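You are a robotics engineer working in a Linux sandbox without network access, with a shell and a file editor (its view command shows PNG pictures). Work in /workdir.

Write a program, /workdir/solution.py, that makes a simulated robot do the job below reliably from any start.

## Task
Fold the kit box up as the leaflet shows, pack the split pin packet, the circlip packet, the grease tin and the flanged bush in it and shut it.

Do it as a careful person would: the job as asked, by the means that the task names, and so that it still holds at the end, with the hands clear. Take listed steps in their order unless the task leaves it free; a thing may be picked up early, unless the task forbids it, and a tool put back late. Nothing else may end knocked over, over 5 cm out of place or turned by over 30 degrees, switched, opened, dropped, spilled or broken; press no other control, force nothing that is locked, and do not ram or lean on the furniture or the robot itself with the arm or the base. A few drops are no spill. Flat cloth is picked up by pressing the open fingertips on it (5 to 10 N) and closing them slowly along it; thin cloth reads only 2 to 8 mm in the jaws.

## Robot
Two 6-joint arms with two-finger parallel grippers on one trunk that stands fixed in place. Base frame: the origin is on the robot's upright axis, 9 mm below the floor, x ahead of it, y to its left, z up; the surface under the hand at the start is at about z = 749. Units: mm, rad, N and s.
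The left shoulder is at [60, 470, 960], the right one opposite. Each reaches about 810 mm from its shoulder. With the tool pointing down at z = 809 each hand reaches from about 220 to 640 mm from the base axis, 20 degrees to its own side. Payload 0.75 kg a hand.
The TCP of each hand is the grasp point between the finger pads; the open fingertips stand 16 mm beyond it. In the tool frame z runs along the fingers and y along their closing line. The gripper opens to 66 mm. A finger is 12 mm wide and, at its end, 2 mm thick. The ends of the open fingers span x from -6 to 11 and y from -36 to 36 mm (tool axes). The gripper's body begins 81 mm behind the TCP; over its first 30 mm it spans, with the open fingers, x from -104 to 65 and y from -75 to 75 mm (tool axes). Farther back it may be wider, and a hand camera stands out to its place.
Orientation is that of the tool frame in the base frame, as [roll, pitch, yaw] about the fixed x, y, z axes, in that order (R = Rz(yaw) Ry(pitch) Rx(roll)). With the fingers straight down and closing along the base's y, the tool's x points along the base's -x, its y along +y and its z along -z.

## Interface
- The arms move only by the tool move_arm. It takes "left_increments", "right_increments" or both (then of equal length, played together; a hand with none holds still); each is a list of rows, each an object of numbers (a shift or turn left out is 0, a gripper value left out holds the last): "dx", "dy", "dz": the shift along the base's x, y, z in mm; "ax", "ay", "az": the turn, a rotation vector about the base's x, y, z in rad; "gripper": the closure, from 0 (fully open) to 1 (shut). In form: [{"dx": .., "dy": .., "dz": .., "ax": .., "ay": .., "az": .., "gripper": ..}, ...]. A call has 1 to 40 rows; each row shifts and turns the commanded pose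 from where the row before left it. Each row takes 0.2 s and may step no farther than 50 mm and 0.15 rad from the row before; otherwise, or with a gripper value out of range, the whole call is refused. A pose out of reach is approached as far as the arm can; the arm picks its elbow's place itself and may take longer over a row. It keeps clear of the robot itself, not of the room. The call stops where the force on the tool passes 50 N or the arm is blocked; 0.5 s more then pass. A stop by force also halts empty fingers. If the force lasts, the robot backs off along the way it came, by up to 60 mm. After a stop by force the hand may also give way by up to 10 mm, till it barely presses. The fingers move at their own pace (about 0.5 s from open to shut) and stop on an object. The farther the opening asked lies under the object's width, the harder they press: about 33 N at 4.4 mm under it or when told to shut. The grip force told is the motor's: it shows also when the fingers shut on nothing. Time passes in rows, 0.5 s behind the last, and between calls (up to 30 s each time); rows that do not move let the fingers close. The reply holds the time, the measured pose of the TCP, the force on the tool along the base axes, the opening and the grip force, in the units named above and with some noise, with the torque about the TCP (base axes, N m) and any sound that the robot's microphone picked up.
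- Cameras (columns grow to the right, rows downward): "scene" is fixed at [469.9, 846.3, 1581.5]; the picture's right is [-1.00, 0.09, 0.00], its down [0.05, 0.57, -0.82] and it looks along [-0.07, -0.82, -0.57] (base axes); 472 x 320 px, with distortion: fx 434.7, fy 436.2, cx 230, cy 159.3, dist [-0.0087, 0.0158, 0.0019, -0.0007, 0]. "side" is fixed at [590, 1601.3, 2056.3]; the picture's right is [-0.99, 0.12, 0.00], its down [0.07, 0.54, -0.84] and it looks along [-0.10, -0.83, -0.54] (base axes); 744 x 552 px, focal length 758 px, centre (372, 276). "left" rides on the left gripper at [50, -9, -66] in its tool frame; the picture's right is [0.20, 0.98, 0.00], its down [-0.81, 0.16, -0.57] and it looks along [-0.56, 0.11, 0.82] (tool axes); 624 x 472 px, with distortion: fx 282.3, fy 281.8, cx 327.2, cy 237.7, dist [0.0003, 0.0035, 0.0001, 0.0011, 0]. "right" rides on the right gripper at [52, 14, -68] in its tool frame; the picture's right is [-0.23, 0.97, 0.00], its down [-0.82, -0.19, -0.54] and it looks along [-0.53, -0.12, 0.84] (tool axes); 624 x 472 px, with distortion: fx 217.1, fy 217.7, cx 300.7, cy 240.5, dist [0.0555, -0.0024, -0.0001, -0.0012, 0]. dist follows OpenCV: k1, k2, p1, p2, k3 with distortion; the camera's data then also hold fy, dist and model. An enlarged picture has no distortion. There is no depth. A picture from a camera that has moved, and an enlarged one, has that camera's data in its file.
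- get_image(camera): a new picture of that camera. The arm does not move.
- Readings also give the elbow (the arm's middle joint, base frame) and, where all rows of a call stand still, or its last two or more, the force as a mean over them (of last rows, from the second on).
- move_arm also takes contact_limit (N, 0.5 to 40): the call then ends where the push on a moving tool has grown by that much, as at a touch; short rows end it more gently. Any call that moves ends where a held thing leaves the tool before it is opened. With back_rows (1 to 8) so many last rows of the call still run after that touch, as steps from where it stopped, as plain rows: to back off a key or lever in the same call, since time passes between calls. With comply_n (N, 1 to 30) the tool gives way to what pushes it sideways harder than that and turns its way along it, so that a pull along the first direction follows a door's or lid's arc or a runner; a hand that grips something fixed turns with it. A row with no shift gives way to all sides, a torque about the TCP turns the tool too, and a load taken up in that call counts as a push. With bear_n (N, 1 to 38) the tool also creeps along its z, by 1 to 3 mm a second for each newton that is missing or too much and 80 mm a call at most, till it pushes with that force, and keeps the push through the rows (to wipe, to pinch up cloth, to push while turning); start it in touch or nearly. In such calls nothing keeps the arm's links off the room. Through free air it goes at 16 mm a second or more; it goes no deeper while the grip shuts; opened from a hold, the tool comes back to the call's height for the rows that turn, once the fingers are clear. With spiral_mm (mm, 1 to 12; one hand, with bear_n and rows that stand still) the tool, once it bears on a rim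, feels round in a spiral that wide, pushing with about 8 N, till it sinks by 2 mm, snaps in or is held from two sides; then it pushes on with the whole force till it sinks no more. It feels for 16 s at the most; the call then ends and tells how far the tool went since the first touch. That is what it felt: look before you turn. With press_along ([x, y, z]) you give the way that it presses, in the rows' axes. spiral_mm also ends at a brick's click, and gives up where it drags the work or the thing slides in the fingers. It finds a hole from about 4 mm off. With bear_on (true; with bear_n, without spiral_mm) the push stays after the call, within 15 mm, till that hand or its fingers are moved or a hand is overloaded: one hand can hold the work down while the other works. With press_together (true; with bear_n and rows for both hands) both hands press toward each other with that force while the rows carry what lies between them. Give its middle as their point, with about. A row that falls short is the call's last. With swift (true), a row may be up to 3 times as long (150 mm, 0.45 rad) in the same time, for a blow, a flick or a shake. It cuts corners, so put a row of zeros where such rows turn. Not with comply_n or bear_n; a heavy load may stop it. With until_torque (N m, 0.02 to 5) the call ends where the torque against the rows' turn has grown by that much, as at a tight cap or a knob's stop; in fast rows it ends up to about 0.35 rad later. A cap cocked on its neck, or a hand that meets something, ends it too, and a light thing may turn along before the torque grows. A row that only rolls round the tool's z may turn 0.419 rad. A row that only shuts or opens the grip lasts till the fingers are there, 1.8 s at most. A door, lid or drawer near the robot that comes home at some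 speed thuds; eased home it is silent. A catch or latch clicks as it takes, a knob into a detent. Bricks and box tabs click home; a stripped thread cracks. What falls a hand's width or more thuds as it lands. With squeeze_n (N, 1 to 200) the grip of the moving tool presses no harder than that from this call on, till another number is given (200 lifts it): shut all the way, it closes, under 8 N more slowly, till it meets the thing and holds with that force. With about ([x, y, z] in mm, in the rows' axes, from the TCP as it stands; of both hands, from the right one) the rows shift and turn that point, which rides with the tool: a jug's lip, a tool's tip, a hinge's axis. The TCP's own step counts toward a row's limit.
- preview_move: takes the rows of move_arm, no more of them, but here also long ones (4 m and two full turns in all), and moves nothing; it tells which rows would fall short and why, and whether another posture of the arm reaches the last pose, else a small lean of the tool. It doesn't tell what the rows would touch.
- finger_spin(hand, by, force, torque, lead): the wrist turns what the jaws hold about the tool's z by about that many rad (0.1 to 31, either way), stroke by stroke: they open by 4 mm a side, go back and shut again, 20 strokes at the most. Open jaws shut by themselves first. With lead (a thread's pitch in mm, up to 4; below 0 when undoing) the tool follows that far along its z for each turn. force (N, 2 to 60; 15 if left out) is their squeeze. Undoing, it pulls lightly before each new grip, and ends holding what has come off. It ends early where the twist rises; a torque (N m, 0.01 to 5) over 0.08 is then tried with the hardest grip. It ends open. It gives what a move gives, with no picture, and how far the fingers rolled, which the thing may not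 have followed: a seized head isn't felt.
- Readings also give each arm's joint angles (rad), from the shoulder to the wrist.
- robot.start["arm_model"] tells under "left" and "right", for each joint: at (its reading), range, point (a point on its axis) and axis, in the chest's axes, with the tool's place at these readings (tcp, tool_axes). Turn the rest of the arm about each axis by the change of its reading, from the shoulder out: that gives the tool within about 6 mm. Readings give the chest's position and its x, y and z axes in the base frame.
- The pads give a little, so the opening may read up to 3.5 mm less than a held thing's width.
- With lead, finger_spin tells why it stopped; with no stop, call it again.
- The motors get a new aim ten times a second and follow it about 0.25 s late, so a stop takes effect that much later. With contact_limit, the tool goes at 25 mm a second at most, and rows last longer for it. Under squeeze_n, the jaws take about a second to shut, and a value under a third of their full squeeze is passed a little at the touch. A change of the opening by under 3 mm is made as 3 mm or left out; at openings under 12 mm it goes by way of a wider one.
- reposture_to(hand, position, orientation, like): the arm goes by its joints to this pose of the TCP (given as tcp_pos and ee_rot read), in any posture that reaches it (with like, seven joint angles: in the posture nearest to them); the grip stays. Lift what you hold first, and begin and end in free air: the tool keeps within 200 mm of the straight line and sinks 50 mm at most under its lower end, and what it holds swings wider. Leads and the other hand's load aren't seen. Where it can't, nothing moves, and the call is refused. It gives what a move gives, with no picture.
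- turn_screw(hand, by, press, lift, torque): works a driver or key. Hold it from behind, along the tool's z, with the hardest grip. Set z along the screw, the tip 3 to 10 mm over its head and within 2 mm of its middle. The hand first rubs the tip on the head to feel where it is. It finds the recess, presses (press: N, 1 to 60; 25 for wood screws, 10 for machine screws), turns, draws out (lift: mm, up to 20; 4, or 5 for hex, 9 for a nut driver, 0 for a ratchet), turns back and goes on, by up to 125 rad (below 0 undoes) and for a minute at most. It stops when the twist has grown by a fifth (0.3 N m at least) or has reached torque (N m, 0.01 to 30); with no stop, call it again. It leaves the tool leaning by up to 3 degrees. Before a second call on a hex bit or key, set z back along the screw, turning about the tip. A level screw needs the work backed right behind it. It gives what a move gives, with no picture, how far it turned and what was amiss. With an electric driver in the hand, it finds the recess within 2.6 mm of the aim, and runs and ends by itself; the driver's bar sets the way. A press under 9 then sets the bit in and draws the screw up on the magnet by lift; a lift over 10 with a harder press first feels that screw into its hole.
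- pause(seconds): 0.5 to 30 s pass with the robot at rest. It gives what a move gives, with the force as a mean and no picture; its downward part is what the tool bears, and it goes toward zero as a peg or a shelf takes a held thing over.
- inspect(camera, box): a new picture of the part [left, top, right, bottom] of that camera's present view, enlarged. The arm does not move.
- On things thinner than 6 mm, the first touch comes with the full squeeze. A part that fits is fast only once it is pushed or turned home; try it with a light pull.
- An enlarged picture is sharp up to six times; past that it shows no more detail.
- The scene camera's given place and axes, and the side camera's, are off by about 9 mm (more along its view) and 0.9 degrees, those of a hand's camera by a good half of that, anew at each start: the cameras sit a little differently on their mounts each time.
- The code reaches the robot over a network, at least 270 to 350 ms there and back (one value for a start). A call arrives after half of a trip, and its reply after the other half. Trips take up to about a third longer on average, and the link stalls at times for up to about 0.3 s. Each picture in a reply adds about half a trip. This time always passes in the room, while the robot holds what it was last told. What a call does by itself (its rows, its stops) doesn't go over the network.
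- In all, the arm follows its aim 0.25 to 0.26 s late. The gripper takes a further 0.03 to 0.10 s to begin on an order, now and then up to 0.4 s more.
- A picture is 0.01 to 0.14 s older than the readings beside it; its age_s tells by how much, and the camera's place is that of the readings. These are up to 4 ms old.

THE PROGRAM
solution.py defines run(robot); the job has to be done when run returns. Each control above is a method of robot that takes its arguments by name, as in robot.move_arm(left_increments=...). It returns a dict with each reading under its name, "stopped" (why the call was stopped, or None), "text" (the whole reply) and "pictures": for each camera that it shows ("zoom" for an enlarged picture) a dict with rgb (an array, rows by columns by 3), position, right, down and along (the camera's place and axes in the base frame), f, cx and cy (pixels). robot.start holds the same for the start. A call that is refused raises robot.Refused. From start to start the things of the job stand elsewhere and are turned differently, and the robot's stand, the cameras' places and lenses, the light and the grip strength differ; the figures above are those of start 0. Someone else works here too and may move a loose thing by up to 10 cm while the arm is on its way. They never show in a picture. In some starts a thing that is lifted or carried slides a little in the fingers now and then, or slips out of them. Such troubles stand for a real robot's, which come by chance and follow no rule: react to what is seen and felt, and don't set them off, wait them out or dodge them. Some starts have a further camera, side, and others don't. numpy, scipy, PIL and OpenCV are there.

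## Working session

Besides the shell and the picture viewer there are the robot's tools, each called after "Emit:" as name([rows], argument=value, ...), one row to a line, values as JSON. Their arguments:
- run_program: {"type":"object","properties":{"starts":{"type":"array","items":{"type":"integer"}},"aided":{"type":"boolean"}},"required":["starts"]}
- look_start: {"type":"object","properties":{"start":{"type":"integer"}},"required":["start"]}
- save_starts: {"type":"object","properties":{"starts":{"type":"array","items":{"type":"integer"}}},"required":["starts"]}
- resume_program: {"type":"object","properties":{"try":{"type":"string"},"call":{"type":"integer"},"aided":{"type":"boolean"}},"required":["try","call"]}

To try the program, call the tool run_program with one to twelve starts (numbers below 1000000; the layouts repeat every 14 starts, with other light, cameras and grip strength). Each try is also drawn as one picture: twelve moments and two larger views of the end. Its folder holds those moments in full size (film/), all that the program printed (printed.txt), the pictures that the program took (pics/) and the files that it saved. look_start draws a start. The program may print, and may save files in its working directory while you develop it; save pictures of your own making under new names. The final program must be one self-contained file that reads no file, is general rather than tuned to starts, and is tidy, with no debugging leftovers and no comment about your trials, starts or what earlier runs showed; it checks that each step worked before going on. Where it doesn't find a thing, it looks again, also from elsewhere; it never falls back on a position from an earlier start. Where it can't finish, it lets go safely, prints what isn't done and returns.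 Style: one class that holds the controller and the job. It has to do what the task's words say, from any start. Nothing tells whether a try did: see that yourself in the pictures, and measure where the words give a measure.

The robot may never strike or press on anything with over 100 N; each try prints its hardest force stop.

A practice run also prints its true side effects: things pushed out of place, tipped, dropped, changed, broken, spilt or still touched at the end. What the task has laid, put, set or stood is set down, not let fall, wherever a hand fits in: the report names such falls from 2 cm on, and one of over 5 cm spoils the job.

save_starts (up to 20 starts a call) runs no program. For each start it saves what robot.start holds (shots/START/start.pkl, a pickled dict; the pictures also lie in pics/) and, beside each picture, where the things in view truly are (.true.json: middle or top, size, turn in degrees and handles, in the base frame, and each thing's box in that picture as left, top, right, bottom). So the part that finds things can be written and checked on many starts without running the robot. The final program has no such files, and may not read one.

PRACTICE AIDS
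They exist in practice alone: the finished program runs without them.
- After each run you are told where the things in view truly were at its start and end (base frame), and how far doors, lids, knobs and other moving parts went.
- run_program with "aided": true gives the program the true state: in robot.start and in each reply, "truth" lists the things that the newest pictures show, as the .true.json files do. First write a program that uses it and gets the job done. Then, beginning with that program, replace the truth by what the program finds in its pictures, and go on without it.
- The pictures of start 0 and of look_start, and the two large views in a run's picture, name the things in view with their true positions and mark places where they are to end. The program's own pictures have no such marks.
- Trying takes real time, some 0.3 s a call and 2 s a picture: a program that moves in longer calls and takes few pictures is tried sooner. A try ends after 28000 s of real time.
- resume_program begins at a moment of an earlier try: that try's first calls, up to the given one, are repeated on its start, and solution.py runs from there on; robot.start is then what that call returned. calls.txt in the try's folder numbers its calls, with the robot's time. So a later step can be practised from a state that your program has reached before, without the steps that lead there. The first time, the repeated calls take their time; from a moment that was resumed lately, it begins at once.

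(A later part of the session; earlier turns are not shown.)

```bash
cd /workdir; wc -l dev/*.py; ls runs | tail -20
```

```text
   644 dev/core.py
   124 dev/dbg.py
    67 dev/flat.py
   920 dev/job.py
    57 dev/kin.py
   182 dev/see.py
  1994 total
074_start101
074_start103
074_start105
074_start108
074_start111
074_start98
074_start99
075_start112
075_start114
075_start117
075_start120
076_start126
076_start127
076_start128
076_start129
076_start132
076_start134
076_start136
076_start138
076_start139
```

```bash
cd /workdir; sed -n 1,420p dev/job.py
```

```text
from see import *

RIGHT, LEFT = 'right', 'left'
LENGTH = {'side': 49.2, 'wing': 40.8, 'flap': 40.1, 'inner': 47.1}
FRONT = ('front', 'top', 'inner')
NOTHING = np.zeros((0, 3))
HOOK = 36
LOCKED = {'front': 90, 'top': 86, 'inner': 94, ('side', 1): 89, ('side', -1): 89, ('front ear', 1): 90, ('front ear', -1): 90}
SLOTS = (0, 32), (0, -23), (-54, 5), (54, 5)


def ray(angle):
    return np.array([np.cos(rad(angle)), 0, np.sin(rad(angle))])


def held(point, lean=0, flip=1, slant=0):
    """Fingertips at a point, closing along x, leaning toward x and slanting toward y (degrees)."""
    return pose(ry(rad(lean)) @ rx(rad(-slant)) @ np.c_[flip * EY, flip * EX, -EZ], point)


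def raised(tip, height):
    return pose(place=(0, 0, height)) @ tip


def backed(tip, way):
    return tip @ pose(place=(0, 0, -way))


def ranked(*choices):
    """All combinations of the choices, each a dict of value and cost, the cheapest first."""
    return sorted(((sum(c[v] for c, v in zip(choices, values)), values) for values in itertools.product(*choices)),
                  key=lambda entry: entry[0])


def costs(values, rate=0, best=0):
    return {value: rate * abs(value - best) if rate else 0 for value in values}


FLIPS = costs((1, -1))


class Job(See):
    things = np.zeros((0, 3))
    spare, attempt = 18, 0

    def crease(self, name, along=0, fold=None):
        """A frame on a crease: x runs out over the flat panel, z stands on its parent's inner face."""
        parent, point, axis, _ = PANELS[name]
        out = np.cross(EZ, axis)
        return (self.box @ self.frames({**self.fold, **(fold or {})})[parent]
                @ pose(np.c_[out, -axis, EZ], np.r_[point, CARD / 2] + along * np.abs(axis)))

    def pointing(self, hand, place, lean, swivel, roll):
        """The tool's axes when it leans toward its own shoulder, or `swivel` degrees off that way."""
        bearing = np.arctan2(*(self.shoulder[hand] - place)[1::-1]) + rad(swivel)
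        return rz(bearing) @ ry(rad(lean)) @ rz(rad(roll - swivel)) @ rx(np.pi)

    # ------------------------------------------------------------------ room

    def arm_cloud(self, hand, q=None, width=None):
        _, points, tool = self.chain(hand, (self.goal[hand] if q is None else q) + self.zero[hand])
        finger = FINGER + (self.width[hand] if width is None else width) / 2 * EY
        return np.concatenate([put(tool, np.r_[SHELL, finger, finger * [1, -1, 1]]),
                               *(spot + BALL for spot in np.linspace(points[2], points[3], 8))])

    def card_cloud(self, without=(), fold=None):
        frames = self.frames({**self.fold, **(fold or {})})
        cloud = np.concatenate([
            put(frames[name], lattice([*zip(np.min(panel[3], 0), np.max(panel[3], 0)), (1.5, 1.5)], 12))
            for name, panel in PANELS.items() if name not in without])
        return put(self.box, cloud[cloud[:, 2] > 9])

    def room(self, hand, q, width, rigid, card):
        """What an arm's posture has to spare, in about mm, and what limits it."""
        rooms = dict(limits=60 * min(*(q - LOW), *(HIGH - q)) - 2, wrist=60 * (q[4] - .15))
        if min(rooms.values()) > -1:
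            _, points, tool = self.chain(hand, q + self.zero[hand])
            finger = FINGER + width / 2 * EY
            shell = put(tool, np.concatenate([SHELL, finger, finger * [1, -1, 1]]))
            height = shell[:, 2] - self.box[2, 3]
            rooms.update(platform=np.maximum(shell[:, 0] - 185, shell[:, 2] - 845).min(),
                         bench=min(2 * (height[:len(SHELL)].min() - 3), 10 * (height.min() + 4)))
        rooms = {name: min(value, 4 * value) for name, value in rooms.items()}
        for name, cloud, margin in (('thing', rigid, 8), ('card', card, -3)):
            if len(cloud) and min(rooms.values()) > -4:
                way = unit(points[3] - points[2])
                along = np.clip((cloud - points[2]) @ way, 0, FOREARM)
                gap = norm(cloud - points[2] - along[:, None] * way, axis=1).min() - 34
                local = (cloud - tool[:3, 3]) @ tool[:3, :3]
                local = local[(np.abs(local - (-19, 0, -105)) < (115, 105, 150)).all(1)]
                if len(local):
                    outside = np.maximum(BLOCKS[:, None, :, 0] - local, local - BLOCKS[:, None, :, 1])
                    local[:, 1] = np.abs(local[:, 1]) - width / 2
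                    gap = min(gap, (norm(np.maximum(outside, 0), axis=2) + np.minimum(outside.max(2), 0)).min(),
                              (local @ FINGER_FACES[:, :3].T + FINGER_FACES[:, 3]).max(1).min())
                rooms[name] = gap - margin
        return min((value, name) for name, value in rooms.items())

    def mind_platform(self, folds):
        """The card's points on its way through these folds, which must stay clear of the robot's platform."""
        sweep = np.concatenate([self.card_cloud(fold=fold) for fold in folds])
        gap = sweep[:, 0].min() - PLATFORM[:, 0].max() + 6
        if gap < -4:
            raise RuntimeError('the card would meet the platform')
        self.spare = min(self.spare, gap)
        return sweep

    def check_grip(self, hand, low, high):
        if not self.dry and not low < self.now[hand + '_gripper_width'] < high:
            raise RuntimeError(f'the {hand} hand has no hold')

    def postures(self, hand, tips, q=None):
        for tip in tips:
            q = self.joints_for(hand, tip, q)
            yield q

    def choose(self, hand, path, options, width=OPEN, rigid=None, card=(), need=-4):
        """The option whose path has the most room for its cost."""
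        rigid = np.r_[self.things, self.arm_cloud(OTHER[hand]) if rigid is None else rigid]
        best, found = -np.inf, None
        why = {}
        for cost, option in options:
            least = (18, '')
            if least[0] - cost <= best:
                break
            for q in self.postures(hand, path(*option)):
                least = min(least, self.room(hand, q, width, rigid, card))
                if least[0] <= max(best + cost, need):
                    why[least[1]] = why.get(least[1], 0) + 1
                    break
            else:
                best, found, note = least[0] - cost, option, least
        if found is None:
            raise RuntimeError(f'the {hand} hand has no room {why}')
        self.note('choose', hand[0], found, note[1], round(note[0]))
        self.spare = min(self.spare, note[0])
        return found

    def reach(self, hand, tip, width, height=40):
        """Goes up, across and down to a fingertip pose, clear of everything."""
        rigid, card = np.r_[self.things, self.arm_cloud(OTHER[hand])], self.card_cloud()
        here, last = self.wanted(hand), self.joints_for(hand, tip, None)
        best, tips, rigid = -np.inf, None, np.r_[rigid, card]
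        for cost, (level, detour) in ranked(costs((70, 100, 140, 190, 250), .017), costs((0, .5, 1), 4)):
            if 12 - cost <= best:
                break
            level += self.box[2, 3]
            up, over = raised(here, max(level - here[2, 3], 0)), raised(tip, max(level - tip[2, 3], height))
            a, b = self.joints_for(hand, up, self.goal[hand]), self.joints_for(hand, over, last)
            shares = np.linspace(0, 1, 13)[:, None]
            across = a + shares * (b - a) + 4 * detour * shares * (1 - shares) * (self.parked(hand) - (a + b) / 2)
            least = min(12, *(self.room(hand, q, OPEN, rigid, ())[0] for q in across))
            if least > -5 and least - cost > best:
                best, tips = least - cost, [up] + [self.tip_at(hand, q) for q in across[1:]]
        if tips is None:
            raise RuntimeError(f'the {hand} hand has no free way')
        self.move(hand, *tips, speed=170, push=(0, 0, 0), width=(self.width[hand], width))
        self.move(hand, tip, speed=70)
        self.settle(hand)

    def parked(self, hand):
        return np.array([.3 * HANDS[hand] - .25 * (hand == 'left'), -.2, 1.85, 0, 1.45, 0])

    def away(self, hand):
        self.reach(hand, self.tip_at(hand, self.parked(hand)), self.width[hand], 0)

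    def lift(self, hand, height=60):
        self.move(hand, raised(self.wanted(hand), 4), speed=20, push=(0, 0, 0), free=False)
        self.move(hand, raised(self.wanted(hand), height))

    def swept(self, hand, tips, width):
        return np.concatenate([self.arm_cloud(hand, q, width) for q in self.postures(hand, tips)])

    def stand(self, hand, spots, width, rigid=None, card=None):
        """Where the fingertips can stand on the flat card; open, they stand level."""
        def path(spot, lean, swivel, roll):
            place = put(self.box, (*spot, CARD))
            axes = self.pointing(hand, place, lean, swivel, roll + swivel)
            tip = pose(axes, place + (5 * abs(axes[2, 0]) + 2 * abs(axes[2, 1])) * EZ)
            return [tip, raised(tip, 35), raised(tip, 70)]
        options = ranked(spots, costs((0, 15, 25, 35, 45, 55), .1), costs(range(-90, 91, 30), .02),
                         costs((0, 180) if width else (-135, -90, -45, 0, 45, 90, 135), .01))
        return path(*self.choose(hand, path, options, width, rigid, self.card_cloud() if card is None else card))[0]

    def press(self, hand, tip, width, force=14):
        self.reach(hand, raised(tip, 6), width)
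        self.move(hand, tip, speed=15, push=(0, 0, -force))

    def shift(self, target):
        spots = {(x, y): norm((x, y - 40)) / 20 for x in (-40, 0, 40) for y in (0, 40, 95, 150)}
        tip = self.stand(RIGHT, spots, OPEN)
        end = target @ inv(self.box) @ tip
        self.press(RIGHT, tip, OPEN)
        way = unit(end[:3, 3] - tip[:3, 3])
        self.move(RIGHT, push=4 * way - 14 * EZ)
        self.move(RIGHT, end, speed=30)
        self.tell('dragged', RIGHT)
        self.move(RIGHT, pose(place=(self.tip(RIGHT) - end)[:3, 3] * [1, 1, 0]) @ end, speed=30, push=-14 * EZ)
        self.lift(RIGHT)
        self.look(place=target)

    # ------------------------------------------------------------------ flat panels

    def prise(self, name, length, alongs, foot=None, top=36):
        """Raises a flat panel by its edge: one finger stands on its parent, the other draws the edge in."""
        foot = length - 58 if foot is None else foot

        def span(lean, width, flip, along, slant):
            low = CARD / 2 + 5 * abs(np.sin(rad(slant))) * np.cos(rad(lean)) + 2 * np.sin(rad(max(lean, 0)))
            return self.crease(name, along) @ held(np.array([foot, 0, low]) + width / 2 * ray(lean), -lean, flip, slant)

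        def path(*way):
            return [span(lean, length - foot + foot * lean / 90, *way) for lean in np.linspace(0, top, 6)]
        way = self.choose(RIGHT, path, ranked(FLIPS, alongs, costs(range(-20, 21, 10), .2)), card=self.card_cloud([name]))
        down, tips, raised_by = span((-2.3, -3, -1.6)[self.attempt % 3], length - foot, *way), path(*way), 0
        self.squeeze = 200
        self.reach(RIGHT, raised(down, 5), OPEN)
        self.move(RIGHT, down, speed=10, push=-12 * EZ)
        self.tell('down', RIGHT)
        self.move(RIGHT, width=length - foot - 2)
        self.move(RIGHT, push=-24 * EZ)
        self.tell('caught', RIGHT)
        for self.squeeze, part in ((11, tips[1:3]), (8, tips[3:])):
            self.move(RIGHT, *part, speed=20, push=-26 * EZ - 4 * self.crease(name)[:3, 0], width=length)
            self.tell('prised', RIGHT)
            raised_by += .5 * (self.dry or self.now['right_grasp_force'] > 2.5)
        self.move(RIGHT, push=-8 * EZ)
        self.move(RIGHT, tips[-1], span(top, OPEN - 2, *way), speed=7, width=(length - foot / 2, OPEN), push=-3 * EZ)
        self.move(RIGHT, *[span(lean, OPEN - 2, *way) for lean in np.linspace(top, 20, 4)[1:]], speed=30)
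        self.move(RIGHT, raised(self.wanted(RIGHT), 8), speed=20, push=(0, 0, 0))
        self.move(RIGHT, raised(span(0, OPEN, *way), 50))
        self.look({'top': 10 * (raised_by > 0), 'inner': 5 * raised_by} if name == 'top' else {name: 23 * raised_by})
        return raised_by > 0

    def bend(self, name, length, final, alongs, then=()):
        """Takes a half raised panel by its faces and turns it about its crease."""
        angle = self.fold[name]
        depth = min(17, length * np.sin(rad(angle)) - 3)

        def closing(now, flip, along, slant, lean):
            skew = rad(90 - now - lean)
            width = depth * np.tan(skew) + CARD / np.cos(skew)
            point = length * ray(now) - depth * ray(90 - lean) - (width / 2 - 1) * ray(-lean)
            return self.crease(name, along) @ held(point, lean, flip, slant), width

        def turning(fold, flip, along, slant):
            return self.crease(name, along, fold) @ held((length - depth) * ray(fold[name]), 90 - fold[name], flip, slant)

        def path(*way):
            folds = [{name: now} for now in np.linspace(90 - way[3], final, 7)] + list(then)
            return [closing(angle, *way)[0]] + [turning(fold, *way[:3]) for fold in folds]
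        way = self.choose(RIGHT, path, ranked(FLIPS, alongs, costs(range(-30, 31, 10), .2), costs((10, 5, 0), .2, 10)), 20,
                          card=self.card_cloud([key for key, panel in PANELS.items() if name in (key, panel[0])]))
        tips, widths = zip(*[closing(now, *way) for now in np.linspace(angle, 90 - way[3], 6)])
        self.squeeze = 30
        self.reach(RIGHT, tips[0], min(widths[0] + 20, OPEN))
        self.move(RIGHT, width=0, free=False)
        self.move(RIGHT, *tips[:2], speed=8, free=False)
        self.move(RIGHT, *tips[2:], speed=15, free=False)
        self.tell('pinched', RIGHT)
        self.check_grip(RIGHT, .9, 9)
        self.move(RIGHT, *path(*way)[2:8], speed=20, free=False)
        self.tell('bent', RIGHT)
        return way[:3], length - depth

    def let_back(self, name, way, radius, start):
        flip, along, slant = way
        self.move(RIGHT, *[self.crease(name, along) @ held(radius * ray(now), 90 - now, flip, slant)
                           for now in np.linspace(start, 80, 5)[1:]], speed=25, free=False)
        self.move(RIGHT, width=30, free=False)
        self.move(RIGHT, backed(self.wanted(RIGHT), 45))
        self.look({name: 80})

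    def fold_side(self, name):
        alongs = costs((-45, -20, 0, 20, 45), .05)
        self.mind_platform([{name: 25}, {name: 138}])
        self.clear(LEFT)
        if self.fold[name] < 15:
            self.prise(name, 49.2, alongs)
        if self.fold[name] >= 15:
            way, radius = self.bend(name, 49.2, 138, alongs)
            self.wait(8)
            self.let_back(name, way, radius, 138)

    # ------------------------------------------------------------------ one hand holds, one pushes

    def pressing(self, hand):
        return self.push[hand][2] < -5

    def clear(self, hand):
        if self.pressing(hand):
            self.lift(hand)
        if np.abs(self.goal[hand] - self.parked(hand)).max() > .05:
            self.away(hand)

    def team_up(self, hand, path, options, width, spots, moving, folds, stance=0, later=NOTHING):
        """Chooses a way for one hand, and sets the other on the card where it is out of that way."""
        holder, card = OTHER[hand], self.card_cloud(moving)
        sweep = self.mind_platform(folds)
        if self.pressing(holder) and self.room(holder, self.goal[holder], stance, (), sweep)[0] > 0:
            try:
                return self.choose(hand, path, options, width, None, card, 5)
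            except RuntimeError as error:
                self.note(error)
        spare, plans = self.spare, []
        while len(plans) < 4 and all(plan[0] < 8 for plan in plans):
            self.spare, way = 18, None
            try:
                way = self.choose(hand, path, options, width, later, card)
                stand = self.stand(holder, spots, stance, self.swept(hand, path(*way), width), sweep)
                plans.append((self.spare, way, stand))
            except RuntimeError:
                plans += [(-np.inf, None, None)] * 2
            options = [option for option in options if option[1] != way]
        least, way, stand = max(plans, key=lambda plan: plan[0])
        self.spare = min(spare, least)
        if way is None:
            raise RuntimeError('the hands have no room')
        self.clear(hand)
        if self.pressing(holder):
            self.lift(holder)
        self.press(holder, stand, stance, 30 if stance else 14)
        return way

    def fold_ear(self, name):
        side, start = ('side', name[1]), self.fold[name]
        folds = [{name: angle, side: np.interp(angle, (0, 90), (min(self.fold[side] + 6, 87), 84))}
                 for angle in np.linspace(start, 138, 9)]

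        def path(flip, radius, slant):
            tips = [self.crease(name, 4 * name[1], fold) @ pose(ry(-rad(fold[name]))) for fold in folds]
            up = np.sign(tips[0][2, 1])
            grip = pose(rz(up * rad(slant)) @ np.c_[flip * up * EX, flip * EZ, -up * EY], radius * EX)
            tips = [tip @ grip for tip in tips]
            return [raised(tips[0], 50)] + tips + [raised(tips[5], 50)]
        corner = self.crease(name)[:3, 3]
        spots = {(x, y): max(0, 220 - norm(put(self.box, (x, y, 0)) - corner)) / 40
                 for x in (-80, -40, 0, 40, 80) for y in (-160, -100, -40, 30)}
        options = ranked(FLIPS, costs((40, 32), .3, 40), costs((0, 10, 20, 30), .12))
        tips = path(*self.team_up(RIGHT, path, options, 20, spots, [name, side], folds[::2]))[1:-1]
        self.squeeze = 30
        self.reach(RIGHT, tips[0], 40)
        self.move(RIGHT, width=0, free=False)
        self.check_grip(RIGHT, .9, 9)
        self.move(RIGHT, *tips[1:], speed=35, free=False)
        self.tell('ear', RIGHT)
        self.wait(4)
        self.move(RIGHT, *tips[-2:4:-1], speed=35, free=False)
        self.move(RIGHT, width=30, free=False)
        self.move(RIGHT, raised(self.wanted(RIGHT), 50))
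        self.look({name: 80})

    def shove(self, points, stages, spots, stance, later=NOTHING):
        """The left hand's lower fingertip follows points over the front crease; the right hand holds."""
        def path(along, first, more, slant):
            leans = np.interp([point[0] for point in points], (points[-1][0], points[1][0]), (first + more, first))
            tips = [self.crease('front', along) @ held(point - OPEN / 2 * ray(-lean), lean, 1, slant)
                    for point, lean in zip(points, leans)]
            return [raised(tips[0], 50), *tips]
        options = ranked(costs((-80, -60), .1, -80), costs(range(30, 56, 5), .2, 40), costs((0, 10, 20), .1), costs(range(-40, 21, 10), .15))
        options = [option for option in options if sum(option[1][1:3]) <= 60]
        folds = [dict(zip(FRONT, stage)) for stage in stages]
        tips = path(*self.team_up(LEFT, path, options, OPEN, spots, FRONT, folds, stance, later))[1:]
        self.reach(LEFT, tips[0], OPEN)
        return tips

    def crease_top(self):
        hinge = 49.2 * EX
        points = [hinge + point for point in ((68, 0, 4), (45, 0, 4), (29, 0, 6), 29 * ray(34), 30 * ray(56), 32 * ray(78))]
        tips = self.shove(points, [(0, 50, 20), (0, 90, 20)], {(x, y): abs(x) / 20 for x in (0, 15) for y in (-88, -94)}, 32)
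        self.move(LEFT, *tips[1:3], speed=30, free=False)
        self.tell('under', LEFT)
        self.move(LEFT, *tips[3:], speed=20, push=[6 * self.crease('front')[:3, :3] @ ray(a) for a in (124, 146, 168)])
        self.tell('top', LEFT)
        self.snap('t', at=(0, -80, 30))
        self.move(LEFT, tips[-2], pose(place=-15 * self.box[:3, 1]) @ tips[-3], speed=30, push=(0, 0, 0), free=False)
        self.lift(RIGHT)
        self.look({'top': 27, 'inner': 12})

    def push_front(self):
        start = np.array([self.fold[name] for name in FRONT])
        stages = np.array([start, start + (6, 17, 5)] + [(front, top, 1.5 * start[2] + 6) for front, top in (
            (20, 58), (38, 60), (56, 61), (72, 62), (85, 64), (87, 76))])
        stages[1:, 0] = np.maximum(stages[1:, 0], start[0] + 6)
        points = [49.2 * ray(a) + 7 * ray(b) + np.interp(a, (0, 86), (20, 26)) * ray(c) - 2 * ray(c + 90)
                  for a, b, c in stages.cumsum(1)]
        spots = {(x, y): abs(x + 20) / 40 + y / 5 for x in (-50, -20, 20, 50) for y in (10, 25, 40)}
        hook = self.hooking(88, self.swept(LEFT, [self.crease('front', -70) @ held((-40, 0, 80), 30, 1, -10)], OPEN))
        tips = self.shove([points[0] + 40 * EX] + points, stages[::2], spots, OPEN, self.swept(RIGHT, hook, HOOK))
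        pushes = [force * self.crease('front')[:3, :3] @ ray(stage[0] + 135) for force, stage in zip((0, 2, *[3.5] * 6), stages)]
        self.move(LEFT, *tips[1:4], speed=25, push=pushes[:3])
        self.tell('front', LEFT)
        self.move(LEFT, *tips[4:], speed=30, push=pushes[3:])
        self.tell('front', LEFT)
        for _ in range(2):
            if not self.dry and self.box[:3, 1] @ self.now['left_force'] < -11:
                self.move(LEFT, pose(place=-2 * self.box[:3, 1]) @ self.wanted(LEFT))
                self.tell('eased', LEFT)

    def lean_on(self, spots, overhang, skew, rigid=None):
        """The pose in which the back of the left hand's shut fingers lies on a wall's top edge."""
        def path(spot, lean, swivel, roll):
            place = put(self.box, spot)
            axes = self.pointing(LEFT, place, lean, swivel, roll + swivel)
            ahead = unit(axes[:, 2] * [1, 1, 0])
            tip = pose(axes, place + overhang * ahead + (2 - overhang * np.tan(rad(67.4 - lean))) * EZ)
            return [tip, raised(tip, 40)]
        options = []
        for cost, option in ranked(spots, costs(range(40, 61, 5), .2, 43), costs(range(-60, 61, 10), .05), costs((90, -90))):
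            inward = -np.sign(option[0][0]) * EX if abs(option[0][0]) > 95 else EY
            square = unit(path(*option)[0][:2, 2]) @ (self.box[:3, :3] @ inward)[:2]
            if square > np.cos(rad(skew)):
                options.append((cost + 5 * (1 - square), option))
        return path(*self.choose(LEFT, path, sorted(options), 0, rigid))[0]

    def hooking(self, front, rigid=None):
        """The right hand's way down over the front wall, which takes the inner wall along."""
        outside = (49.2 * ray(front))[0] + 7 - HOOK / 2

        def path(flip, along, slant, twist):
```

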